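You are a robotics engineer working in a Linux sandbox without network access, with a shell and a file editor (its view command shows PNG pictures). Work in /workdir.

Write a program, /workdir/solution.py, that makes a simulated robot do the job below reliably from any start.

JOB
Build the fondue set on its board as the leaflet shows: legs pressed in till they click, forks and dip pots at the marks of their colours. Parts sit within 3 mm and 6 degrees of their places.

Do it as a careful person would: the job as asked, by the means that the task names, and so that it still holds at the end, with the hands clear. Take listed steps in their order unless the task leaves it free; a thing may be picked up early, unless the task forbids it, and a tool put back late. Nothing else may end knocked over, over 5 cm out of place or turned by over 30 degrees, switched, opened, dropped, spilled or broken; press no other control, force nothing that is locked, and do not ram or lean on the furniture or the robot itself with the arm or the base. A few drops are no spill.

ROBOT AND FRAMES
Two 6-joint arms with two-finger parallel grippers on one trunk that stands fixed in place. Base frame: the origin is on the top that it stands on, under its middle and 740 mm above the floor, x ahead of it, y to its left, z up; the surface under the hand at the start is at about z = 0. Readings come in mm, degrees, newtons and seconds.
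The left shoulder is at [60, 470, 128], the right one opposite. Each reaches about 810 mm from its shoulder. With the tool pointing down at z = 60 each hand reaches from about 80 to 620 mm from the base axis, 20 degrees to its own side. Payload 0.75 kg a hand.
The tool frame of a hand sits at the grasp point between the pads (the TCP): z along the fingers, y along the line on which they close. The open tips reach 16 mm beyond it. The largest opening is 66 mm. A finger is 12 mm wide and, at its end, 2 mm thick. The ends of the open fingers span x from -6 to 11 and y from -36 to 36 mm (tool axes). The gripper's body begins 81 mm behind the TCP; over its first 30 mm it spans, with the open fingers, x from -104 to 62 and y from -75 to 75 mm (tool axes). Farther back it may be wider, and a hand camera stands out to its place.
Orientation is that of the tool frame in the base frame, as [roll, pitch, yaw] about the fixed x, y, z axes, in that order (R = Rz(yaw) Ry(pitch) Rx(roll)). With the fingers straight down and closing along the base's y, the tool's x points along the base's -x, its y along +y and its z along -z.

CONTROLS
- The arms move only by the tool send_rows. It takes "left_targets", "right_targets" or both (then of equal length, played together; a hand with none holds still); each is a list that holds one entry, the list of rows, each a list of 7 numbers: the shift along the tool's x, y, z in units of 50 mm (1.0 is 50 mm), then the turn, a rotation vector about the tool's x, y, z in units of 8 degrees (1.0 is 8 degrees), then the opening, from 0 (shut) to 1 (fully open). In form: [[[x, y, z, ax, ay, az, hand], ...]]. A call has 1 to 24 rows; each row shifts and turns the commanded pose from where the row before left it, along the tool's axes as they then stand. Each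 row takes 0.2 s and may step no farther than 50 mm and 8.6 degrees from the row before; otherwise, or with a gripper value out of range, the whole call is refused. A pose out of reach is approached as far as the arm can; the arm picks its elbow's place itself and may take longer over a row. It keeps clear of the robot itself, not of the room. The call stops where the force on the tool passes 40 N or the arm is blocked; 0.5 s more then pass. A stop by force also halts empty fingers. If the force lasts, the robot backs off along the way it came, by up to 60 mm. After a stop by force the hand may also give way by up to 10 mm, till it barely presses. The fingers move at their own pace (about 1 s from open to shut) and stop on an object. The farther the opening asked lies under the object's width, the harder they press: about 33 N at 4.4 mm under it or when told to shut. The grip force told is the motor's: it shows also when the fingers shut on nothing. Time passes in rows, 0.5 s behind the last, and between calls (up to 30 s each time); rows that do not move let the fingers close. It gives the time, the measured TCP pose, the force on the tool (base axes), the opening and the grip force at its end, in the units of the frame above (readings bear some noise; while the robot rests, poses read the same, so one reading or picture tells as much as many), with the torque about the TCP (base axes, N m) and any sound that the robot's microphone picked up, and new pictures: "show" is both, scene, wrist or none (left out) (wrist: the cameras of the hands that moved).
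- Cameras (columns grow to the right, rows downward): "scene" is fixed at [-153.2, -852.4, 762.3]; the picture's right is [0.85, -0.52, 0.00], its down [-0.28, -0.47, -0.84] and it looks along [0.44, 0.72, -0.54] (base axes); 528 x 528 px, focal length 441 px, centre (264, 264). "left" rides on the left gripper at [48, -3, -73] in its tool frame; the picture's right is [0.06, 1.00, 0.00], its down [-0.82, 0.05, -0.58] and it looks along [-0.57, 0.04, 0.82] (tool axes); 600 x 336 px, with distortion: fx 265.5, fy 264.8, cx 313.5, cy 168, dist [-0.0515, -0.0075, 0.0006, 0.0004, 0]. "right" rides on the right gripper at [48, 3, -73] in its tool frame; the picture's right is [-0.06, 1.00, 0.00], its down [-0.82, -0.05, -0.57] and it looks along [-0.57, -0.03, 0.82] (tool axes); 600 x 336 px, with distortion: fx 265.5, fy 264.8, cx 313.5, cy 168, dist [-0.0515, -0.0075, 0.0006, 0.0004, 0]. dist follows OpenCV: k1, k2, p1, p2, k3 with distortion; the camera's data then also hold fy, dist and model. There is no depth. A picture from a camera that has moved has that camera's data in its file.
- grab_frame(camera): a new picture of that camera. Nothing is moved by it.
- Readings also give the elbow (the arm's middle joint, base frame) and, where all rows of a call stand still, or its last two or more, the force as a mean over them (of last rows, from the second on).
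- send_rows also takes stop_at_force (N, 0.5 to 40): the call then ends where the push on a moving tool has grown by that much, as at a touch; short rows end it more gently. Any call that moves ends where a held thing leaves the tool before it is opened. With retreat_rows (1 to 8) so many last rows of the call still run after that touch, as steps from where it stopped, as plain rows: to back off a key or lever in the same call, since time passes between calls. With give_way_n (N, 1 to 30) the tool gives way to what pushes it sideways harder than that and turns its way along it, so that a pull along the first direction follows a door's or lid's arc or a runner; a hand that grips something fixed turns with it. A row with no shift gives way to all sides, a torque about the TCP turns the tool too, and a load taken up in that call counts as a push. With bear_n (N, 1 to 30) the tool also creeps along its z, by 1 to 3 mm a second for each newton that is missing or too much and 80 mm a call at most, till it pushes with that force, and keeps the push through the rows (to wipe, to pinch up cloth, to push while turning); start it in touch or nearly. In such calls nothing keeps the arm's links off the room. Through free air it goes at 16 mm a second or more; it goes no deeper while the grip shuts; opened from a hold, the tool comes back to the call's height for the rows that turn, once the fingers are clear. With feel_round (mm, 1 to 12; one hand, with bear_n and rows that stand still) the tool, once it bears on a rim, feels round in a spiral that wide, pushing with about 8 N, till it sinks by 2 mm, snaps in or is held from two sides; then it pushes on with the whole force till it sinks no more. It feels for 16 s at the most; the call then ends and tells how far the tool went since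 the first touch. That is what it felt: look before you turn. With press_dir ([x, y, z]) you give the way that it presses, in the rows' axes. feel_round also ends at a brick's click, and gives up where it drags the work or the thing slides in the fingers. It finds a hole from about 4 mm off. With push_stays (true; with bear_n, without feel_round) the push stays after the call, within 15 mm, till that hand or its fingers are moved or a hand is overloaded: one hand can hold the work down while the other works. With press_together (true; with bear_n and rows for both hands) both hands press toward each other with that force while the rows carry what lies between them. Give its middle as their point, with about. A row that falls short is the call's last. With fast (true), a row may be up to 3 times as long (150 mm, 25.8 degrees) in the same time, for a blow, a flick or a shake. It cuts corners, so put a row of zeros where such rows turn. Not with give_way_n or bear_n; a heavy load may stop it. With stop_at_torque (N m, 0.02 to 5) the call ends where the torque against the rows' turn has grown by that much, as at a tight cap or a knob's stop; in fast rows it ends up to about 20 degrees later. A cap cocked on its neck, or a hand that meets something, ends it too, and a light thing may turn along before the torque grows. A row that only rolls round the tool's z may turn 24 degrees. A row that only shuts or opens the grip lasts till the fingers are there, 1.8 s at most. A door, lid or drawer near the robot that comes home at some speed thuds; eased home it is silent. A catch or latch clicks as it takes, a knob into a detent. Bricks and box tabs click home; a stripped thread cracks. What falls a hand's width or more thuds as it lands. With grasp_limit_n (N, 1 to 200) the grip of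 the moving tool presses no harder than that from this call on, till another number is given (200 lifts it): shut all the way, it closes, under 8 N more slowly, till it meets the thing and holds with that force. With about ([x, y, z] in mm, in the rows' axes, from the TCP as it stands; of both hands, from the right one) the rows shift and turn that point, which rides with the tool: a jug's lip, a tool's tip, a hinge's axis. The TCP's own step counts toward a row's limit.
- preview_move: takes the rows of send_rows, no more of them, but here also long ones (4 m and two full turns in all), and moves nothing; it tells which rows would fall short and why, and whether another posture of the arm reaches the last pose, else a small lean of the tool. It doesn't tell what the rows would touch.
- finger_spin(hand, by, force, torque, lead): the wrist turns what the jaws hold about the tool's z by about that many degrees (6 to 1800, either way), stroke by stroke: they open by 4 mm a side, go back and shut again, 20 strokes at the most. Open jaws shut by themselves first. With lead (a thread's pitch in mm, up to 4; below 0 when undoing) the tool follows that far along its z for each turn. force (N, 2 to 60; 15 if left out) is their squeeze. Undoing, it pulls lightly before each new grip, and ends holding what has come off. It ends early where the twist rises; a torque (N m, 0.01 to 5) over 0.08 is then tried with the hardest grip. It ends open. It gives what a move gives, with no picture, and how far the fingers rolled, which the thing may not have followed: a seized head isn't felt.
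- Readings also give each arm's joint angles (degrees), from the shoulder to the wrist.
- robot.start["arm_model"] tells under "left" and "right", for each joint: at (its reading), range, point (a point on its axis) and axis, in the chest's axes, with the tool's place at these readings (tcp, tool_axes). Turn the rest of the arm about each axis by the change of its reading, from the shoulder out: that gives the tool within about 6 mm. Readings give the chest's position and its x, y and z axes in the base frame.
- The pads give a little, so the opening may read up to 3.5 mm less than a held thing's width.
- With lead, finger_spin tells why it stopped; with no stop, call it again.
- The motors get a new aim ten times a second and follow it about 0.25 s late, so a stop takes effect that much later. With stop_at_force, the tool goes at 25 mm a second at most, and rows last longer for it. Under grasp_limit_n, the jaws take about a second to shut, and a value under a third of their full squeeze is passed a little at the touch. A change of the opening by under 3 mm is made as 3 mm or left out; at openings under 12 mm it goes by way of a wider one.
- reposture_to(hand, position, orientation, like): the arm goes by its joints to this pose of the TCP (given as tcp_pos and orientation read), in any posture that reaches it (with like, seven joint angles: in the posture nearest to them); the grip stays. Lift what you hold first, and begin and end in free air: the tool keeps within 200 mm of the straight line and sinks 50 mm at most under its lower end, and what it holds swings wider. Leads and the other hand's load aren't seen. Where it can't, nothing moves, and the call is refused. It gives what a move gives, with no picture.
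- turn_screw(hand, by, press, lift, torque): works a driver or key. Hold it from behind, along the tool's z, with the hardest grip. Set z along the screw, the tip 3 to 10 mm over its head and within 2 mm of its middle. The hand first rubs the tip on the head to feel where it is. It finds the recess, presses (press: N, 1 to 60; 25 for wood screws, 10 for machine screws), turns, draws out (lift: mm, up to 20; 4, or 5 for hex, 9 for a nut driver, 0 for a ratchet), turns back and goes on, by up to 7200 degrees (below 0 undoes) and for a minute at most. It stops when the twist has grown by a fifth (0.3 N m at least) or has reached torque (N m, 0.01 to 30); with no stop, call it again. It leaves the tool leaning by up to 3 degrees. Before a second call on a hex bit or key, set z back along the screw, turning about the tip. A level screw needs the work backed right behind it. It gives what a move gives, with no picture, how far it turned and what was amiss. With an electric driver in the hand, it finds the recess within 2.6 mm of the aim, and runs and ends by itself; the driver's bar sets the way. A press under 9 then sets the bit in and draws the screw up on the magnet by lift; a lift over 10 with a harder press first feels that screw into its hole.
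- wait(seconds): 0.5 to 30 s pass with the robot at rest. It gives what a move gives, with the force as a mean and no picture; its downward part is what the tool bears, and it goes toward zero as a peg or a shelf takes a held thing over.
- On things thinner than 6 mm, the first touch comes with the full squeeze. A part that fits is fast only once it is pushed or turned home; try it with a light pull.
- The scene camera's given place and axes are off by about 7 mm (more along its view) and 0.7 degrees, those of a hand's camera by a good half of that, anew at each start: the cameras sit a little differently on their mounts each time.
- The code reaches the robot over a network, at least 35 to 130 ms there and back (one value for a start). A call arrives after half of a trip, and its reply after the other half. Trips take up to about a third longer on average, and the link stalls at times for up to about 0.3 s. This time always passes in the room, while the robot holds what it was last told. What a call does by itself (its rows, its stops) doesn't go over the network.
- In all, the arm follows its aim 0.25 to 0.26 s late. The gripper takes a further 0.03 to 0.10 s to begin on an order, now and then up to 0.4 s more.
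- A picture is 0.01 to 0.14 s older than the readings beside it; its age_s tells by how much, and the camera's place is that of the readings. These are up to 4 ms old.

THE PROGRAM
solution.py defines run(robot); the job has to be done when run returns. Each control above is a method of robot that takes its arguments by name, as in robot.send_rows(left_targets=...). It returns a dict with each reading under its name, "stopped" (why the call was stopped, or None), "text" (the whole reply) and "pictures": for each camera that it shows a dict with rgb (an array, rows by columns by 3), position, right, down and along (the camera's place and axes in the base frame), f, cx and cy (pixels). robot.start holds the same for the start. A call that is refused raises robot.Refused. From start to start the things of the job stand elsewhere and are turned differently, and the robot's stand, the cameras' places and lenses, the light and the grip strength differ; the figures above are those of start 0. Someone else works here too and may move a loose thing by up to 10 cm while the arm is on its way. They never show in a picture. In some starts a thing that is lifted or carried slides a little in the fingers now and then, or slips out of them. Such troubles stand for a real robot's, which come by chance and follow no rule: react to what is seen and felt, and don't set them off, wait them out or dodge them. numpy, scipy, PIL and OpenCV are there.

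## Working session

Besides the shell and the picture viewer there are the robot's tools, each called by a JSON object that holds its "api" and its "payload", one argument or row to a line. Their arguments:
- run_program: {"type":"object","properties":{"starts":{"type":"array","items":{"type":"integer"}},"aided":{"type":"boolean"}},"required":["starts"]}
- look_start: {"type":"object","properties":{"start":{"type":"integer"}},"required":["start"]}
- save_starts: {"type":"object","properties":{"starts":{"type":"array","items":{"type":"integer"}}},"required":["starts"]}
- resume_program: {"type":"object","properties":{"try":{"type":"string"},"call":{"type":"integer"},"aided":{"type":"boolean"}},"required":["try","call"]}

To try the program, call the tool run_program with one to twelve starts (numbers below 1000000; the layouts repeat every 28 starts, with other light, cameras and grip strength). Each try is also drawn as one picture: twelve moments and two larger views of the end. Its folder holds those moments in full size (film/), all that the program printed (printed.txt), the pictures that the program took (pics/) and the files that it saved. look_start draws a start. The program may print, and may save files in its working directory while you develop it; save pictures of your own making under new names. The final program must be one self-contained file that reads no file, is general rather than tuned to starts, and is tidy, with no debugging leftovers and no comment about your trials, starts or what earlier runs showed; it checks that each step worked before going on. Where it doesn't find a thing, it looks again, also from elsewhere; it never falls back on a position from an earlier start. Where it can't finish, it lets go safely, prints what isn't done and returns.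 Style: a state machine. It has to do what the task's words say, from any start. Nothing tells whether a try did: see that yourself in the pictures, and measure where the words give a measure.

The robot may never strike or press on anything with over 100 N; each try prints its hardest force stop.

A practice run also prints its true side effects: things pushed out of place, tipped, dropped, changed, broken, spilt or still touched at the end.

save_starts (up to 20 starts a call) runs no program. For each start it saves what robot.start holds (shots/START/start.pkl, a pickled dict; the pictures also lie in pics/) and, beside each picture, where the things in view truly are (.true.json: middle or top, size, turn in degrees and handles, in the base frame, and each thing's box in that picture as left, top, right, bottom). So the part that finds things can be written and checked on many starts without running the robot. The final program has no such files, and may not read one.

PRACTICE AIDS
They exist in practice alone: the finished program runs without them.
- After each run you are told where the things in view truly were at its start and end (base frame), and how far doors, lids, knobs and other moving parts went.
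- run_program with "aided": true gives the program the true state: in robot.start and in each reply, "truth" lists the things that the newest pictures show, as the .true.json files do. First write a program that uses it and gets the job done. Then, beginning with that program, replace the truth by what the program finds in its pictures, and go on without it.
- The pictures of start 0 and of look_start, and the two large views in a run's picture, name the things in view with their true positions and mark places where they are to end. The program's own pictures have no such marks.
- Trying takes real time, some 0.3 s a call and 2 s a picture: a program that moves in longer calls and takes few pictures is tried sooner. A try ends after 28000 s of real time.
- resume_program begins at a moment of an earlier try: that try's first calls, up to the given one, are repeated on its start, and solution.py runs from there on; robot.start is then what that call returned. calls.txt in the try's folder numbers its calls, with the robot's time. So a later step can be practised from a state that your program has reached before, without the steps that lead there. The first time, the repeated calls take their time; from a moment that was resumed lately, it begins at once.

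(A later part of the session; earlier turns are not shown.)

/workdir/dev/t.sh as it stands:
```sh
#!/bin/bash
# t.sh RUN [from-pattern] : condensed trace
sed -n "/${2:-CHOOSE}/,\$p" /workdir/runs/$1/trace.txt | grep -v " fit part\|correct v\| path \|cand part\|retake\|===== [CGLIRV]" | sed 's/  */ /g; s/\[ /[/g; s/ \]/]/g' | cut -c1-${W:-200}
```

```bash
cd /workdir; W=260 dev/t.sh 012_start0; grep "fit part=leg" runs/012_start0/trace.txt | grep -o "^[0-9]* \|views=\[[0-9]*\]" | paste - - | uniq | tr '\n' ' '
```

```text
67 144 ===== PLAN burner cpu 21
67 144 l plan part=burner cost=2.13 style=(1, 5) angle=180 steps=1 goal=[0. 0. 11.] final=True
67 144 ===== APPROACH burner cpu 21
69 164 l follow [-247.43 89.93 86.02] dq [-0.08 0.24 -0.47 0.17 -0.19 -0.14] way -++.-+ F [0.6 1.5 4.7]
71 166 l follow [-249.29 86.46 65.6] dq [0.08 0.24 -0.24 0.08 0.09 0.28] way -+++-- F [1.2 -1.4 5.7]
73 169 l follow [-249.39 83.4 30.75] dq [0.16 0.04 -0.16 -0.04 0.02 0.52] way .+++-. F [0.4 -1.4 5.1]
73 169 l graspmiss miss=[0.97 -0.89 0.36]
76 170 l held change=[-0. -0.13 -0.35 0.44 -0.25 -0.03] slid=[0.1 0.11 -0.59 -0.33 -0.76 0.05] scores=[61.11 63.2 0.81] at=[-249.38 83.65 -0.79]
77 172 l follow [-249.73 83.35 56.58] dq [-0.18 0.26 -0.12 0.47 0.02 -0.4] way ---++- F [1.5 0.9 -7.8]
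78 172 l held change=[-0. 0.01 -0.01 0.01 -0.01 -0.] slid=[0.08 0.19 -0.21 -0.69 -0.51 0.11] scores=[61.34 63.41 0.82] at=[-249.71 83.84 25.33]
79 176 l follow [0.68 0.32 69.47] dq [-0.28 -0.41 -0.06 0.43 0.06 -0.03] way +++--+ F [0.2 -2.8 3.9]
80 176 l held change=[0. 0.07 0. -0.01 -0. -0.] slid=[-1. -0.06 0.96 0.44 -1.42 -0.07] scores=[60.1 61.66 0.76] at=[1.23 0.89 37.68]
81 179 l follow [-0.9 -1.01 56.82] dq [0.16 -0.12 -0.3 -0.14 0.45 0.02] way -+++-. F [0.5 -1.5 3.6]
82 179 l held change=[-0.01 0.04 -0.01 -0.01 -0. 0.] slid=[0.83 0.26 -0.82 0.14 0.04 -0.09] scores=[61.01 56.33 0.81] at=[-0.93 -0.21 25.32]
82 179 l aligned miss=[-0.93 -0.21 14.32 0.12 -0.08 -0.14]
83 182 l follow [0.93 0.16 59.14] dq [-0.16 -0.03 0.01 0.04 -0.06 -0.03] way +++.-. F [0.3 -1.6 4.1]
84 182 l held change=[-0.01 0.03 -0. -0.02 0. 0.] slid=[0.88 0.25 -0.83 0.13 0.1 -0.08] scores=[59.29 56.78 0.76] at=[0.99 0.87 27.63]
84 182 l aligned miss=[0.99 0.87 16.63 0.11 0.07 0.15]
85 184 l follow [-0.84 -1.01 58.85] dq [0.05 -0.14 0.15 0.13 -0.21 -0.02] way -++.-. F [2.3 -2.2 3.1]
86 184 l held change=[-0.01 0.03 -0.01 -0.02 -0. 0.] slid=[0.77 0.2 -0.73 0.25 -0. -0.1] scores=[58.37 55.5 0.76] at=[-0.65 -0.32 27.77]
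86 184 l aligned miss=[-0.65 -0.32 16.77 0.12 0.19 -0.08]
87 187 l follow [-0.37 -1.02 58.59] dq [0.08 -0.15 0.11 -0.09 -0.07 0.17] way .++.-. F [1.7 -1.4 3.7]
88 187 l held change=[-0.01 0.03 -0.01 -0.02 -0. 0.] slid=[1.02 0.18 -0.95 0.12 0.26 -0.07] scores=[58.63 57.27 0.76] at=[-0.18 -0.42 27.34]
88 187 l aligned miss=[-0.18 -0.42 16.34 0.13 -0. 0.02]
89 189 l follow [-0.93 -1.1 42.25] dq [0.11 0.15 -0.29 -0. 0.37 -0.31] way .++.-+ F [1.2 -2.3 3.8]
90 189 l held change=[-0.01 0.02 -0.01 -0.02 -0. 0.] slid=[1.63 0.19 -1.46 -0.39 0.85 0.05] scores=[60.44 59.41 0.8] at=[-0.81 -0.53 10.57]
92 193 l follow [-3.41 2.89 99.94] dq [0.12 0.31 0.16 0.05 -0.22 -0.24] way .--.+. F [2.5 -3.6 -5.4]
93 193 verify part=burner miss=[-0.97 0.1 -1.31 -0.88 0.87 0.]
93 193 ===== PLAN snuffer cpu 23
93 193 l plan part=snuffer cost=2.14 style=(1, 5) angle=225 steps=22 goal=[0. 0. 38.5] final=True
93 193 ===== APPROACH snuffer cpu 23
96 202 l follow [131.71 344.2 84.07] dq [-0.18 -0.06 0.23 0.06 -0.15 -0.1] way +++--+ F [2.1 -0.8 5.]
98 204 l follow [132.62 342.38 62.18] dq [-0.09 -0.15 0.23 0.04 -0.08 -0.08] way -++.-. F [1.8 1.8 5.2]
100 206 l follow [134.64 340.72 28.49] dq [-0.05 -0.1 0.23 -0.19 -0.12 0.08] way -++--. F [2.1 0.8 5.]
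100 206 l graspmiss miss=[-0.26 1.19 -0.28]
101 209 l follow [133.96 340.55 27.62] dq [-0.04 -0.02 -0.11 -0.08 0.27 0.08] way .++--. F [1.3 0.6 4.7]
101 209 l graspmiss miss=[0.16 0.6 0.56]
104 210 l held change=[0.18 0.16 -0.28 0.06 0.12 -0.] slid=[0.33 0.12 -0.53 0.23 0.47 -0.04] scores=[29.89 30.43 1.] at=[133.22 341.24 -0.66]
105 212 l follow [134.5 339.62 48.68] dq [-0.01 -0.31 0.38 0.17 -0.36 -0.26] way .--++- F [-0.2 0.5 -8.2]
106 212 l held change=[0.01 0.01 -0.01 -0. -0. -0.] slid=[0.09 -0.02 -0.23 0.09 0.05 -0.01] scores=[30. 30.43 1.] at=[133.51 340.45 21.22]
108 219 l follow [-0.36 0.45 93.55] dq [-0.02 0.28 -0.61 -0.11 0.3 0.18] way -+++-+ F [2.1 -2.5 4.3]
109 219 l held change=[0.01 -0.02 -0.01 0. 0. -0.] slid=[0.38 -0.19 -0.67 0.63 0.31 -0.11] scores=[25.85 29.54 1.] at=[-0.2 1.52 65.25]
110 221 l follow [-0.42 0.25 79.17] dq [-0.06 0.3 -0.73 0.06 0.52 -0.11] way .++.-+ F [1.3 -2.4 3.9]
111 221 l held change=[-0. -0.01 -0.01 0. -0. -0.] slid=[0.37 -0.16 -0.69 0.5 0.27 -0.09] scores=[25.41 28.47 0.94] at=[-0.5 1.11 51.26]
111 221 l aligned miss=[-0.5 1.11 12.76 -0.06 -0. -0.09]
112 224 l follow [0.44 -1.63 80.74] dq [-0. -0.32 0.66 -0.02 -0.72 -0.02] way .++.-- F [1.6 -1.5 4.]
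113 224 l held change=[-0.01 -0.02 -0.01 0. -0. -0.] slid=[0.32 -0.12 -0.6 0.57 0.27 -0.1] scores=[26.11 28.44 0.94] at=[0.37 -0.48 52.78]
113 224 l aligned miss=[0.37 -0.48 14.28 0.33 0.28 -0.06]
114 227 l follow [-0.6 -1.32 80.09] dq [0.06 0.14 -0.28 0.04 0.26 0.05] way .++.-. F [1. -1.2 3.9]
115 227 l held change=[-0. 0. -0.01 -0. -0. 0.] slid=[0.39 -0.1 -0.69 0.44 0.3 -0.08] scores=[25.11 28.48 0.9] at=[-0.34 -0.28 52.35]
115 227 l aligned miss=[-0.34 -0.28 13.85 -0.14 0.03 0.01]
116 229 l follow [-0.4 -0.97 66.6] dq [-0.03 0.18 -0.24 0.17 0.15 0.07] way .++.-. F [1.2 -2.4 5.1]
117 229 l held change=[0.01 0.03 -0.01 -0. 0. 0.] slid=[0.2 0.05 -0.4 0.13 0.35 -0.02] scores=[29.2 30.23 1.] at=[-0.36 0.05 39.06]
119 233 l follow [-2.96 3.4 122.53] dq [0.14 0.25 -0.12 0.06 0.09 0.05] way .--.+. F [-1.1 -0.1 -6.8]
120 233 verify part=snuffer miss=[-0.53 0.59 0.56 1.66 0.43 -0.]
120 233 ===== PLAN leg 1 cpu 24
120 233 l plan part=leg 1 cost=2.94 style=(1, 30) angle=0 steps=17 goal=[66. 0. 11.] final=True
120 233 ===== APPROACH leg 1 cpu 24
123 244 l follow [66.07 483.38 125.4] dq [-0.2 0.09 0.08 -0.01 0.25 0.04] way ++++-- F [2.8 -0.8 4.4]
125 246 l follow [61.71 492.77 107.46] dq [-0.2 0.15 0.13 0.25 0.23 -0.12] way ++++-. F [1.7 0.3 4.3]
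127 249 l follow [54.73 508.19 79.04] dq [-0.08 0.14 0.26 0.34 -0.38 -0.17] way ++++-- F [1.3 -1.7 5.3]
127 249 l graspmiss miss=[-0.58 0.16 -1.57]
128 251 l follow [55.65 509.41 77.98] dq [-0.08 -0.07 0.18 -0.17 -0.06 0.13] way ++++-- F [0.3 -0.7 4.4]
128 251 l graspmiss miss=[-0.82 -1.16 -0.22]
129 254 l follow [54.43 509.6 77.57] dq [-0.1 0. -0.03 -0.18 -0.05 -0.17] way ++++-- F [-1.2 -1.5 3.2]
129 254 l graspmiss miss=[-1.12 -0.05 0.43]
132 255 l held change=[0.02 -0.18 -0.47 0.32 0.23 -0.1] slid=[-0. -0.23 -0.78 0.28 -0.06 -0.29] scores=[39.02 38.62 0.85] at=[54.31 509.66 9.]
133 258 l follow [55. 509.03 102.67] dq [-0.29 0.12 0.17 0.38 -0.06 -0.6] way .---++ F [-0.6 0.7 -7.8]
134 258 l held change=[0. 0.02 -0.01 0. 0.01 -0.] slid=[0.05 -0.05 -0.29 0.11 -0.07 -0.11] scores=[33.82 34.23 0.74] at=[54.51 508.59 34.87]
 [216.27 48.6 -0.11]]
136 268 l follow [62.63 1.13 106.12] dq [-0.02 -0.14 -0.24 0.64 -0.15 -0.3] way -+++-- F [0.1 -1.6 3.7]
137 268 l held change=[0.01 0.06 -0.02 -0.01 0.01 0.01] slid=[-0.13 0.08 -0.99 -0.08 -1.24 0.07] scores=[31.98 32.81 0.7] at=[63.59 0.77 37.85]
138 270 l follow [63.7 0.92 93.94] dq [-0.07 0.07 -0.38 0.34 0.26 -0.29] way .+++-- F [0.9 -1. 4.4]
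139 270 l held change=[0.02 0.03 -0.01 -0.01 0.01 0.] slid=[0.14 0.02 -1.47 -0.04 -0.14 0.04] scores=[31.78 30.3 0.7] at=[64.37 0.62 25.84]
139 270 l aligned miss=[-1.63 0.62 14.84 0.08 0.26 -0.17]
140 273 l follow [64.56 1.18 95.53] dq [-0.1 0.14 -0.24 0.16 0.09 0.01] way .+++-- F [0. -0.7 3.5]
141 273 l held change=[0.01 0.03 -0.01 -0.01 0.01 0.01] slid=[-0.01 0.05 -0.57 -0.06 -0.67 0.06] scores=[35.28 35.68 0.79] at=[65.5 0.62 27.49]
141 273 l aligned miss=[-0.5 0.62 16.49 0. 0.07 0.05]
142 276 l follow [65.15 0.69 95.95] dq [-0.09 0.09 -0.13 -0. 0.11 -0.04] way .+++-- F [1.5 -1.2 4.]
143 276 l held change=[0.02 0.03 -0.01 -0.01 0.01 0.01] slid=[-0.01 0.06 -0.51 -0.08 -0.64 0.08] scores=[34.43 34.89 0.77] at=[66.22 0.23 28.05]
143 276 l aligned miss=[0.22 0.23 17.05 0.03 -0.1 0.]
144 278 l follow [64.86 0.16 80.52] dq [0. 0.17 0.02 -0.07 -0.09 0.03] way .+++-- F [0. -1.5 7.9]
145 278 l held change=[0.03 0.02 -0.01 -0.01 0.01 0.] slid=[2.59 -0.13 -1.16 0.1 2.6 -0.11] scores=[35.13 33.08 0.79] at=[65.94 -0.05 12.69]
145 278 ===== PRESS leg 1 cpu 26
146 280 l send {'rows': 8, 'options': {'bear_n': 8, 'press_dir': [0.5104235285189588, -0.0071706781959832025, 0.8598932508797038]}} None [] tcp [66.24 -0.52 80.46] F [-0.6 -1.7 11.7] gap 11.9
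148 281 l held change=[-0. 0.09 -0.01 -0.03 0. 0.02] slid=[2.07 0.82 -0.7 -0.71 0.84 0.76] scores=[20.27 37.07 0.45] at=[68.45 -1.44 12.22]
149 284 l send {'rows': 8, 'options': {'bear_n': 14, 'press_dir': [0.5213126644284372, -0.005212578186671606, 0.8533498315082575]}} None [] tcp [68.5 -1.64 79.5] F [-0.2 -1.4 16.4] gap 11.5
151 284 l held change=[0. -0.02 -0. 0.01 0. -0.] slid=[3.52 -0.03 -3.18 -0.01 4.06 -0.01] scores=[18.99 38.29 0.48] at=[70.11 -1.34 11.19]
152 287 l send {'rows': 8, 'options': {'bear_n': 20, 'press_dir': [0.5369994207146653, -0.005073695580590871, 0.8435673534254805]}} None [] tcp [71.93 -2.82 78.24] F [-1.8 -1.5 20.5] gap 11.9
154 288 l held change=[0. 0.13 0. -0.03 0. 0.02] slid=[4.25 0.55 -5.2 -0.28 6.02 0.43] scores=[19.61 34.68 0.53] at=[70.8 -1.85 10.52]
155 290 l send {'rows': 8, 'options': {'bear_n': 26, 'press_dir': [0.5602964701935276, -0.001157344920221524, 0.828291329208153]}} None [] tcp [75.55 -4.31 73.99] F [-6.7 5.5 25.4] gap 11.5
157 291 l held change=[-0. 0.05 -0. -0.01 -0. 0.01] slid=[5.24 2.01 -5.26 -1.03 5.07 1.8] scores=[5.03 18.97 0.1] at=[70.49 -2.98 7.67]
159 295 l follow [44.35 4.74 116.35] dq [-0.09 -0.04 0.33 0.68 -0.04 -0.43] way --+-++ F [7.5 -12.8 -2.3]
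160 295 verify part=leg 1 miss=[-1.26 0.3 1.67 0.26 0.89 0.]
160 295 ===== PLAN leg 2 cpu 27
160 295 l plan part=leg 2 cost=2.60 style=(1, 30) angle=345 steps=15 goal=[-33. -57.16 11.] final=True
160 295 ===== APPROACH leg 2 cpu 27
162 303 l follow [2.35 459.86 126.98] dq [-0.04 0.35 0.23 0.19 0.07 0.02] way ++++-- F [1.6 -0.6 4.9]
164 305 l follow [0.58 470.96 108.63] dq [-0.16 0.03 0.39 0.22 -0.18 -0.02] way ++++-. F [-0.1 -1.1 5.]
166 307 l follow [-2.2 487.77 78.4] dq [0.02 0.26 -0.04 0.09 -0.04 -0.03] way ++++-- F [0.2 -0.7 5.8]
166 307 l graspmiss miss=[-0.27 0.23 -0.91]
169 309 l held change=[0.79 -0.2 -0.59 0.31 0.51 -0.1] slid=[0.91 -0.33 -1.01 0.32 0.35 -0.41] scores=[35.75 36.81 0.81] at=[-2.74 489.52 9.22]
170 311 l follow [-1.3 486.9 102.88] dq [0.01 -0.14 0.17 0.07 0.08 0.22] way ----++ F [2.4 1.3 -8.9]
171 311 l held change=[0.02 0.04 -0.02 -0.01 0.01 0.01] slid=[0.09 -0.14 -0.67 0.25 -0.55 -0.33] scores=[32.2 36.58 0.72] at=[-1.69 487.96 34.17]
 [216.27 48.6 -0.11]]
173 322 l follow [-33.4 -55.61 108.78] dq [-0.02 -0.42 0.39 -0.19 -0.4 -0.5] way -+++-- F [-0.1 -1.8 4.3]
174 322 l held change=[0.03 0.12 -0.01 -0.04 0.01 0.02] slid=[0.6 0.11 -1.54 -0.02 1.23 -0.] scores=[27.6 30.31 0.62] at=[-31.42 -56.76 39.45]
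175 325 l follow [-33.37 -54.81 95.77] dq [-0.06 -0.14 0.07 -0.26 -0.14 -0.36] way .+++-- F [2.3 -1.5 4.4]
176 325 l held change=[0.02 0.05 -0.01 -0.02 0.01 0.01] slid=[0.95 -0.13 -3.63 0.16 2.71 -0.22] scores=[26.02 31.16 0.57] at=[-31.44 -55.86 26.65]
176 325 l aligned miss=[0.08 3.49 18.3 2.65 1.25 -0.23]
177 327 l follow [-33.57 -53.81 93.96] dq [-0.12 0.08 -0.14 -0.24 0.01 -0.2] way -+++-- F [0.9 -1.8 4.4]
178 327 l held change=[0. 0. 0. 0. 0. -0.] slid=[0.72 -0.03 -1.86 0. 2.82 0.02] scores=[29.1 32.18 0.62] at=[-31.82 -56.05 27.2]
178 327 l aligned miss=[1.18 1.11 16.2 0.24 -0.26 -0.18]
179 330 l follow [-34.53 -55.09 93.92] dq [0.05 0.02 -0.13 -0.39 0.24 0.59] way .+++-- F [0.6 -1.8 4.5]
180 330 l held change=[0. -0. 0. 0. -0. -0.] slid=[0.75 0.15 -1.96 -0.19 2.74 0.31] scores=[32.49 34.4 0.7] at=[-32.37 -57.47 27.63]
180 330 l aligned miss=[0.63 -0.31 16.63 -0.12 -0.13 0.24]
181 333 l follow [-35.03 -55.13 94.92] dq [0. 0.15 -0.12 0.14 0.16 -0.16] way .+++-- F [1.2 -1.9 4.2]
182 333 l held change=[0.01 0. -0. -0. 0. 0.] slid=[0.74 0.1 -1.96 -0.14 2.8 0.24] scores=[32.51 34.71 0.7] at=[-33.4 -57.65 28.57]
182 333 l aligned miss=[-0.4 -0.5 17.57 -0.12 -0.08 -0.15]
183 335 l follow [-32.97 -58.75 92.52] dq [0.01 1.3 0.41 -0.1 0.3 0.17] way .+++-- F [-1.5 3.2 13.7]
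184 335 l held change=[0.01 0.03 -0. -0. 0. 0.] slid=[5.01 0.18 -4.04 -0.16 6.67 0.28] scores=[20.83 36.67 0.49] at=[-30.32 -63.13 26.15]
184 335 ===== PRESS leg 2 cpu 29
185 337 l send {'rows': 8, 'options': {'bear_n': 8, 'press_dir': [0.5769944655220196, -0.005379634854827675, 0.8167303387812819]}} None [] tcp [-32.87 -58.96 92.49] F [-1.3 5.2 13.7] gap 11.9
187 338 l held change=[-0. -0.01 -0. 0. 0. -0.] slid=[0.03 -0.02 0.12 0.02 0.25 -0.04] scores=[34.39 35.23 0.75] at=[-33.34 -57.64 26.49]
188 341 l send {'rows': 8, 'options': {'bear_n': 14, 'press_dir': [0.5767517920094393, -0.004376885704684845, 0.8169077140567522]}} None [] tcp [-30.97 -61.94 92.24] F [0.1 -0.3 15.5] gap 11.9
190 342 l held change=[0. 0.03 -0. -0.01 0. 0.] slid=[4.07 -0.1 -3.96 0.07 5.86 -0.17] scores=[20.08 31.97 0.44] at=[-30.42 -62.57 26.12]
191 344 l send {'rows': 8, 'options': {'bear_n': 20, 'press_dir': [0.6030703565127361, -0.004306328645464495, 0.7976763758750779]}} None [] tcp [-27.16 -67.47 91.19] F [-0.8 -2.3 20.5] gap 11.9
193 345 l held change=[0.01 -0.09 0. 0.02 0. -0.02] slid=[3.33 0.13 -5.45 -0.08 4.42 0.27] scores=[18.08 22.71 0.42] at=[-28.11 -66.73 25.37]
194 347 l send {'rows': 8, 'options': {'bear_n': 26, 'press_dir': [0.6476518886280571, -0.0007195678681224264, 0.7619360297154832]}} None [] tcp [-21.79 -76.08 87.15] F [2.1 -6. 22.4] gap 11.9
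196 348 l held change=[-0. -0.03 -0. 0.01 0. -0.01] slid=[6.32 0.01 -8.85 -0.04 7.89 0.12] scores=[10.96 21.95 0.32] at=[-23.17 -74.95 22.66]
198 352 l follow [-40.85 -40.86 122.09] dq [-0.19 0.01 -0.27 1.12 0.13 -0.78] way --+-++ F [4.8 -12.7 -3.5]
199 352 ===== SEARCH leg 2 cpu 30
201 359 l follow [-43.22 467.24 300.12] dq [-0.21 0.2 -0.04 -0.14 0.12 0.1] way +-+--+ F [8.9 -0.1 7.8]
202 364 r follow [-59.89 -120.77 252.12] dq [0.1 0.24 -0.6 -0.26 0.39 -0.34] way ++-.-+ F [-5.5 -13.9 -6.9]
204 368 r follow [-28.56 -235.21 191.17] dq [-0.01 0.12 -0.08 0.13 -0.08 -0.16] way --++-- F [9.3 8.1 3.2]
206 374 r follow [-174.96 -150.48 191.31] dq [0.05 -0.22 0.42 -0.4 -0.58 0.18] way ++--++ F [0. -7.7 -2.8]
207 374 ===== FINISH leg 2 cpu 30
208 379 r follow [-40.91 -565.95 301.55] dq [-0. 0.31 0.03 -0.06 -0.02 -0.1] way ---++- F [2.2 0.6 -5.1]
124 	views=[49] 126 	views=[50] 126 	132  views=[52]	132  views=[52]	134  views=[53]	134  views=[53]	137  views=[54]	137  views=[54]	139  views=[55]	139  views=[55]	141  views=[56]	141  views=[56]	143  views=[57]	143  views=[57]	145  views=[58]	145  views=[58]	148  views=[59]	148  views=[59]	151  views=[60]	151  views=[60]	154  views=[61]	154  views=[61]	157  views=[62]	157  views=[62]	160  views=[63]	163  views=[64]	163  views=[64]	165  views=[65]	165  169 	views=[67] 171 	views=[68] 174 	views=[69] 176 	views=[70] 178 	views=[71] 180 	views=[72] 182 	views=[73] 184 	views=[74] 187 	views=[75] 190 	views=[76] 193 	views=[77] 196 	views=[78] 199 	views=[79] 203 	views=[80] 205 	views=[81] 205 	views=[80] 207 	207  
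```

```bash
cd /workdir && wc -l src/*.py dev/*.py && ls runs
```

```text
  133 src/10_geom.py
  260 src/20_vision.py
  223 src/30_models.py
  273 src/40_arm.py
  198 src/50_plan.py
  122 src/60_scene.py
  277 src/70_job.py
   38 dev/base.py
   14 dev/build.py
   32 dev/e2.py
   52 dev/e3.py
    7 dev/ed.py
   34 dev/kin.py
   38 dev/lib.py
   14 dev/mont.py
   12 dev/show.py
   71 dev/trace.py
   52 dev/v0.py
   10 dev/x1.py
   13 dev/x2.py
   22 dev/x3.py
 1895 total
002_start1
004_start9
005_start10
005_start23
005_start3
006_start0
007_start0
007_start21
007_start26
008_start0
008_start21
008_start26
009_start0
009_start10
010_start0
011_start0
012_start0
```

```bash
cd /workdir && cat src/10_geom.py src/20_vision.py
```

```text
"""Builds the fondue set on its board, in the order of the leaflet.

All planning is done in the board's frame: the origin lies on the table under the
middle of the burner's recess, x points to the far side, y to the fork bridge, z up.
Each arm is calibrated against the marks on the board with its own hand camera.
Lengths are in mm; angles are in radians unless a name or a call says degrees.
"""
from dataclasses import dataclass, field, replace
from enum import Enum, auto
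from itertools import combinations, product

import cv2
import numpy as np
from scipy.optimize import least_squares
from scipy.spatial.transform import Rotation

rad, deg, norm = np.radians, np.degrees, np.linalg.norm
EX, EY, EZ = np.eye(3)


# ---------------------------------------------------------------- poses

def turn(vector):
    return cv2.Rodrigues(np.asarray(vector, float))[0]


def turn_vector(matrix):
    return Rotation.from_matrix(matrix).as_rotvec()


def pose(position=(0, 0, 0), axes=None):
    out = np.eye(4)
    out[:3, 3] = position
    if axes is not None:
        out[:3, :3] = axes
    return out


def upright(x, y, z=0.0, yaw=0.0):
    return pose((x, y, z), turn(yaw * EZ))


def level(frame, z=None):
    """The frame stood upright, at another height if one is given."""
    return upright(*frame[:2, 3], frame[2, 3] if z is None else z, yaw_of(frame))


def inverse(frame):
    return pose(-frame[:3, :3].T @ frame[:3, 3], frame[:3, :3].T)


def apply(frame, points):
    return np.asarray(points, float) @ frame[:3, :3].T + frame[:3, 3]


def nudged(frame, twist):
    """The frame shifted by twist[:3] and turned about its own origin by twist[3:]."""
    return pose(frame[:3, 3] + twist[:3], turn(twist[3:]) @ frame[:3, :3])


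def shifted(frame, shift):
    return pose(frame[:3, 3] + shift, frame[:3, :3])


def twist_between(start, end):
    return np.r_[end[:3, 3] - start[:3, 3], turn_vector(end[:3, :3] @ start[:3, :3].T)]


def spread(*sigmas):
    """Covariance of a twist from three lengths and three angles in degrees."""
    return np.diag(np.r_[sigmas[:3], rad(sigmas[3:])] ** 2)


def wrap(angle):
    return (angle + np.pi) % (2 * np.pi) - np.pi


def yaw_of(frame):
    return np.arctan2(frame[1, 0], frame[0, 0])


def tilt_of(frame):
    return np.arccos(np.clip(frame[2, 2], -1, 1))


def polar(angle, radius=1.0):
    angle = np.asarray(angle, float)
    return radius * np.stack([np.cos(angle), np.sin(angle), 0 * angle], -1)


def tool_axes(heading, lean=0.0):
    """Fingers down, the camera facing `heading`, the tips swung forward by `lean`."""
    return turn(heading * EZ) @ turn((np.pi - lean) * EY)


# ---------------------------------------------------------------- arm kinematics

UPPER_ARM, FOREARM, HAND = np.array([59.55, 0.0, 300.0]), 300.0, 199.7
JOINT_LOW = rad([-170, -100, 21, -120, 15, -168])
JOINT_HIGH = rad([170, 67, 170, 120, 122, 168])


def forward(q):
    """Tool pose in the shoulder's frame and its Jacobian."""
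    waist = turn(q[0] * EZ)
    upper = waist @ turn(q[1] * EY)
    fore = upper @ turn(q[2] * EY)
    rolled = fore @ turn(q[3] * EZ)
    hand = rolled @ turn(q[4] * EY) @ turn(q[5] * EZ)
    elbow = upper @ UPPER_ARM
    wrist = elbow + FOREARM * fore[:, 2]
    tcp = wrist + HAND * hand[:, 2]
    axes = np.array([EZ, waist[:, 1], waist[:, 1], fore[:, 2], rolled[:, 1], hand[:, 2]])
    levers = tcp - np.array([0 * elbow, 0 * elbow, elbow, wrist, wrist, wrist])
    return pose(tcp, hand), np.vstack([np.cross(axes, levers).T, axes.T])


def backward(tool):
    """Elbow-up joint angles for a tool pose in the shoulder's frame, stretched if too far."""
    wrist = tool[:3, 3] - HAND * tool[:3, 2]
    upper, kink = norm(UPPER_ARM), np.arctan2(UPPER_ARM[0], UPPER_ARM[2])
    bend = np.arccos(np.clip((wrist @ wrist - upper ** 2 - FOREARM ** 2) / (2 * upper * FOREARM), -1, 1))
    waist = np.arctan2(wrist[1], wrist[0])
    shoulder = (np.arctan2(np.hypot(*wrist[:2]), wrist[2]) - kink
                - np.arctan2(FOREARM * np.sin(bend), upper + FOREARM * np.cos(bend)))
    rest = (turn(waist * EZ) @ turn((shoulder + bend + kink) * EY)).T @ tool[:3, :3]
    return np.array([waist, shoulder, bend + kink, np.arctan2(rest[1, 2], rest[0, 2]),
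                     np.arccos(np.clip(rest[2, 2], -1, 1)), np.arctan2(rest[2, 1], -rest[2, 0])])


def within_limits(q):
    return bool((q > JOINT_LOW).all() and (q < JOINT_HIGH).all())



# ---------------------------------------------------------------- pictures

TABLE_RGB = np.array([112.0, 128.0, 142.0])

# A pixel has a tone where every row (r, g, b, constant) gives more than zero.
TONES = {
    "table": [(-1.09, 0, 1, 0), (1.55, 0, -1, 0), (-.47, 1, -.47, 0), (.55, -1, .55, 0), (0, 1, 0, -70)],
    "red": [(1, -1.7, 0, -5), (0, 1, -.62, 6), (0, -.62, 1, 14)],
    "yellow": [(0, 1, -2, -5), (-.62, 1, 0, 0), (1, -1, 0, 0)],
    "green": [(-1.25, 1, 0, -6), (0, 1, -1.15, -6)],
    "blue": [(0, -1.3, 1, -5), (-1.05, 1, 0, 0)],
    "purple": [(0, -1.3, 1, -5), (1, -1.05, 0, -3)],
    "white": [(0, 0, 1, -125), (-.78, 0, 1, 0), (1, 0, -1, 4)],
    "cream": [(0, 0, 1, -60), (-.58, 0, 1, 0), (1, 0, -1, 0)],
    "brass": [(0, 1, -2.2, 0), (-.52, 1, 0, 0), (1, -1.1, 0, -10)],
    "black": [(0, -1, 0, 120), (-.72, 0, 1, 3), (1, 0, -.93, 2), (.58, -1, .58, 3)],
    "wood": [(1, -1.15, 0, 0), (-.58, 1, 0, 0), (0, 1, -1.2, 0), (0, -.42, 1, 0)],
}

# The mix of r, g and b that falls off outwards across an edge; None takes any change.
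CONTRASTS = {
    "red": (.7, -.7, -.2), "yellow": (0, .6, -.8), "green": (-.7, .7, 0), "blue": (-.7, 0, .7),
    "purple": (0, -.8, .6), "white": (0, 0, 1), "dark": (-.6, -.6, -.3), "warm": (.7, 0, -.7),
    "brass": (.3, .3, -.9), "bright": (.6, .6, .3),
}


class View:
    """One picture, balanced on the table's colour, with the pose of its camera."""

    def __init__(self, picture, eye, gains):
        self.eye = eye
        self.focal = np.array([picture["f"], picture.get("fy", picture["f"])])
        self.centre = np.array([picture["cx"], picture["cy"]])
        self.lens = picture.get("dist", np.zeros(5))
        rgb = cv2.GaussianBlur(np.asarray(picture["rgb"], np.float32), (0, 0), 0.7)
        self.gains = balance(rgb, gains)
        self.rgb = rgb * self.gains.astype(np.float32)
        self.hidden = np.zeros(rgb.shape[:2], np.uint8)
        self.tones = {}

    def project(self, points):
        local = (np.asarray(points, float) - self.eye[:3, 3]) @ self.eye[:3, :3]
        depth = np.maximum(local[..., 2], 1e-3)
        x, y = np.clip(local[..., 0] / depth, -50, 50), np.clip(local[..., 1] / depth, -50, 50)
        r2 = np.minimum(x * x + y * y, 2.5)
        k1, k2, p1, p2, k3 = self.lens
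        scale = 1 + r2 * (k1 + r2 * (k2 + r2 * k3)) + 2 * (p1 * y + p2 * x) * (r2 < 2.5)
        return np.stack([x * scale + p2 * r2, y * scale + p1 * r2], -1) * self.focal + self.centre

    def depth(self, points):
        return (np.asarray(points, float) - self.eye[:3, 3]) @ self.eye[:3, 2]

    def tone(self, name):
        if name not in self.tones:
            rows = np.array(TONES[name], np.float32)
            plain = ((self.rgb @ rows[:, :3].T + rows[:, 3]).min(-1) > 0).astype(np.uint8)
            self.tones[name] = cv2.dilate(plain, np.ones((3, 3), np.uint8))
        return self.tones[name]

    def cover(self, hulls, margin=3):
        """A mask of the pixels that lie behind the fingers or in any of the convex hulls."""
        mask = np.zeros_like(self.hidden)
        for hull in hulls:
            ahead = hull[self.depth(hull) > 10]
            if len(ahead) > 2:
                cv2.fillConvexPoly(mask, cv2.convexHull(self.project(ahead).round().astype(np.int32)), 1)
        return cv2.dilate(mask, np.ones((2 * margin + 1,) * 2, np.uint8)) | self.hidden


def sample(image, pixels, outside=0):
    pixels = pixels.astype(np.float32)
    return cv2.remap(image, pixels[..., 0], pixels[..., 1], cv2.INTER_LINEAR, borderValue=outside)


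def balance(rgb, gains):
    """Channel gains that give the table its usual colour; the old ones if too little of it shows."""
    red, green, blue = np.moveaxis(rgb[::3, ::3], -1, 0) + 1
    table = ((blue > 1.08 * red) & (blue < 1.65 * red) & (green > 55)
             & (abs(green / np.sqrt(red * blue) - 1.02) < 0.06))
    if table.mean() < 0.08:
        return gains
    return TABLE_RGB / np.median(rgb[::3, ::3][table], 0)


# ---------------------------------------------------------------- fitting outlines to pictures

@dataclass
class Edge:
    """A piece of outline. `shape` gives its points, tangents and outward directions for an eye."""
    shape: object
    contrast: str = None
    frame: np.ndarray = field(default_factory=pose)

    def trace(self, eye):
        points, along, out = self.shape(apply(inverse(self.frame), eye))
        return apply(self.frame, points), along @ self.frame[:3, :3].T, out @ self.frame[:3, :3].T


def rim(radius, z, contrast=None, side=0, hollow=False):
    """A level circle; `side` keeps only its arc that is far from (+1) or near to (-1) the eye."""
    out = polar(np.linspace(0, 2 * np.pi, int(np.clip(2 * radius, 24, 72)), endpoint=False))
    points = z * EZ + radius * out

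    def shape(eye):
        rays = points - eye
        keep = side * (rays * out).sum(1) >= 0.05 * abs(side) * norm(rays, axis=1)
        return points[keep], np.cross(EZ, out)[keep], (-out if hollow else out)[keep]
    return Edge(shape, contrast)


def flanks(r0, z0, r1, z1, contrast=None):
    """The two straight outlines of an upright cone."""
    share = np.linspace(0, 1, int(np.clip((z1 - z0) / 2.5, 3, 20)))

    def shape(eye):
        cosine = (r0 + (eye[2] - z0) * (r1 - r0) / (z1 - z0)) / max(norm(eye[:2]), 1e-6)
        if abs(cosine) > 0.9:
            return np.zeros((3, 0, 3))
        out = np.repeat(polar(np.arctan2(eye[1], eye[0]) + np.arccos(cosine) * np.array([1, -1])), len(share), 0)
        along = (r1 - r0) * out + (z1 - z0) * EZ
        return z0 * EZ + r0 * out + np.tile(share, 2)[:, None] * along, along / (z1 - z0), out
    return Edge(shape, contrast)


def border(start, end, out, contrast=None):
    """A straight edge; `out` points away from the face that it bounds."""
    along = np.subtract(end, start)
    points = np.linspace(start, end, int(np.clip(norm(along) / 4, 6, 24)))
    return Edge(lambda eye: (points, 0 * points + along / norm(along), 0 * points + out), contrast)


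def carried(items, frame):
    """Copies of edges or solids, taken along by a frame."""
    return [replace(item, frame=frame @ item.frame) for item in items]


@dataclass
class Fit:
    frame: np.ndarray
    covariance: np.ndarray
    matched: int
    share: float
    score: float

    @property
    def good(self):
        return self.matched >= 18 and self.share > 0.45


def find_edges(view, mask, edges, frame, window, floor):
    """Looks across the expected outline. Gives the model points that the picture should show,
    their normals in the picture, the pixels found and whether each was found at all."""
    traces = [edge.trace(apply(inverse(frame), view.eye[:3, 3])) for edge in edges]
    points, along, out = (np.vstack([trace[k] for trace in traces]) for k in range(3))
    if not len(points):
        return points, np.zeros((0, 2)), np.zeros((0, 2)), np.zeros(0, bool)
    mix = np.repeat([CONTRASTS.get(edge.contrast, (0, 0, 0)) for edge in edges], [len(t[0]) for t in traces], 0)
    pixels = view.project(apply(frame, points))
    tangent = view.project(apply(frame, points + 0.1 * along)) - pixels
    normal = tangent[:, ::-1] * (1, -1) / (norm(tangent, axis=1)[:, None] + 1e-9)
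    normal *= np.sign(((view.project(apply(frame, points + 0.1 * out)) - pixels) * normal).sum(1))[:, None]
    steps = np.arange(-window - 1.5, window + 1.6, 0.5)
    grid = pixels[:, None] + normal[:, None] * steps[:, None]
    colours = sample(view.rgb, grid)
    change = colours[:, :-4] - colours[:, 4:]
    strength = np.where(mix.any(1)[:, None], (change * mix[:, None]).sum(-1), norm(change, axis=-1))
    blocked = sample(mask, grid, 1) > 0
    blocked = blocked[:, :-4] | blocked[:, 4:]
    before, middle, after = strength[:, :-2], strength[:, 1:-1], strength[:, 2:]
    peaks = (middle > before) & (middle >= after) & (middle > 9) & ~blocked[:, 1:-1]
    offsets = steps[3:-3] + 0.25 * (before - after) / np.minimum(before - 2 * middle + after, -1e-6)
    best = np.where(peaks, np.sqrt(abs(middle)) / (1 + (offsets / window) ** 2), 0).argmax(1)
    rows = np.arange(len(points))
    world = apply(frame, points)
    shown = ~blocked[:, blocked.shape[1] // 2] & (view.depth(world) > 30) & (world[:, 2] > floor)
    found = pixels + normal * offsets[rows, best][:, None]
    return points[shown], normal[shown], found[shown], peaks[rows, best][shown]


def fit_outline(sights, guess, prior, pivot=None, windows=(9, 6, 4, 2.5, 2), floor=-np.inf):
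    """The pose that best matches the (view, mask, edges) sights, given a Gaussian prior on its
    twist about the pivot. What lies under the floor is taken as hidden."""
    pivot = pose(guess[:3, 3] if pivot is None else pivot)
    anchor, twist, weight = inverse(pivot) @ guess, np.zeros(6), np.linalg.inv(prior)
    for window in windows:
        seen = [(sight[0], *find_edges(*sight, nudged(pivot, twist) @ anchor, window, floor)) for sight in sights]
        for _ in range(4):
            moved = nudged(pivot, twist)
            misses, slopes = [], []
            for view, points, normal, found, hit in seen:
                world = apply(moved @ anchor, points[hit])
                across = ((view.project(world + np.vstack([0 * EX, 0.01 * np.eye(3)])[:, None]) - found[hit])
                          * normal[hit]).sum(-1)
                slope = (across[1:] - across[0]).T / 0.01
                misses.append(across[0])
                slopes.append(np.hstack([slope, np.cross(world - moved[:3, 3], slope)]))
            miss, slope = np.concatenate(misses), np.vstack(slopes)
            trust = 1 / (1 + (miss / (0.3 * window)) ** 2) ** 2 / max(0.25 * window, 0.7) ** 2
            information = weight + slope.T @ (slope * trust[:, None])
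            twist = twist - np.linalg.solve(information, weight @ twist + slope.T @ (miss * trust))
    matched = int((abs(miss) < 1.2).sum())
    return Fit(nudged(pivot, twist) @ anchor, np.linalg.inv(information), matched,
               matched / max(sum(len(entry[1]) for entry in seen), 1), np.exp(-miss ** 2 / 2).sum())


# ---------------------------------------------------------------- searching by colours

@dataclass
class Sign:
    """Points of a thing that show a tone or, if it isn't `wanted`, don't."""
    points: np.ndarray
    tone: str
    wanted: bool = True


def circles(z, *radii, count=10):
    return np.vstack([z * EZ + polar(2 * np.pi * (np.arange(count) + k / 2) / count, radius)
                      for k, radius in enumerate(radii)])


def places_around(centre, reach, step, yaws=(0,)):
    """Rows of x, y and yaw on a grid."""
    axes = [middle + np.arange(-half, half + step / 2, step) for middle, half in zip(centre, np.ones(2) * reach)]
    return np.stack(np.meshgrid(*axes, yaws), -1).reshape(-1, 3)


def agreement(sign, sights, places, z=0.0):
    """For each place, the share of the sign's visible points that look as they should."""
    cos, sin = np.cos(places[:, 2:]), np.sin(places[:, 2:])
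    x, y, height = sign.points.T
    points = np.stack([places[:, :1] + cos * x - sin * y, places[:, 1:2] + sin * x + cos * y, 0 * cos + height + z], -1)
    right, shown = np.zeros((2, len(places)))
    for view, mask in sights:
        column, row = np.moveaxis(view.project(points).round().astype(int), -1, 0)
        visible = (column >= 0) & (column < mask.shape[1]) & (row >= 0) & (row < mask.shape[0])
        column, row = column * visible, row * visible
        weight = visible * (mask[row, column] == 0) * np.minimum(1, (350 / np.maximum(view.depth(points), 1)) ** 2)
        right += (weight * (view.tone(sign.tone)[row, column] == sign.wanted)).mean(1)
        shown += weight.mean(1)
    return right / np.maximum(shown, 0.3)


def best_places(signs, sights, places, z=0.0, count=1, apart=30):
    """The (score, frame) pairs of the places where all signs hold best."""
    score = np.ones(len(places))
    for sign in signs:
        score *= 0.1 + 0.9 * agreement(sign, sights, places, z)
        keep = np.argsort(-score)[:max(3000, len(score) // 12)]
        score, places = score[keep], places[keep]
    found = []
    while len(places) and len(found) < count:
        near = norm(places[:, :2] - places[0, :2], axis=1) < apart
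        peak = near & (score >= 0.9 * score[0]) & (abs(wrap(places[:, 2] - places[0, 2])) < 0.3)
        yaw = places[0, 2] + wrap(places[peak, 2] - places[0, 2]).mean()
        found.append((score[0] ** (1 / len(signs)), upright(*places[peak, :2].mean(0), z, yaw)))
        score, places = score[~near], places[~near]
    return found
```

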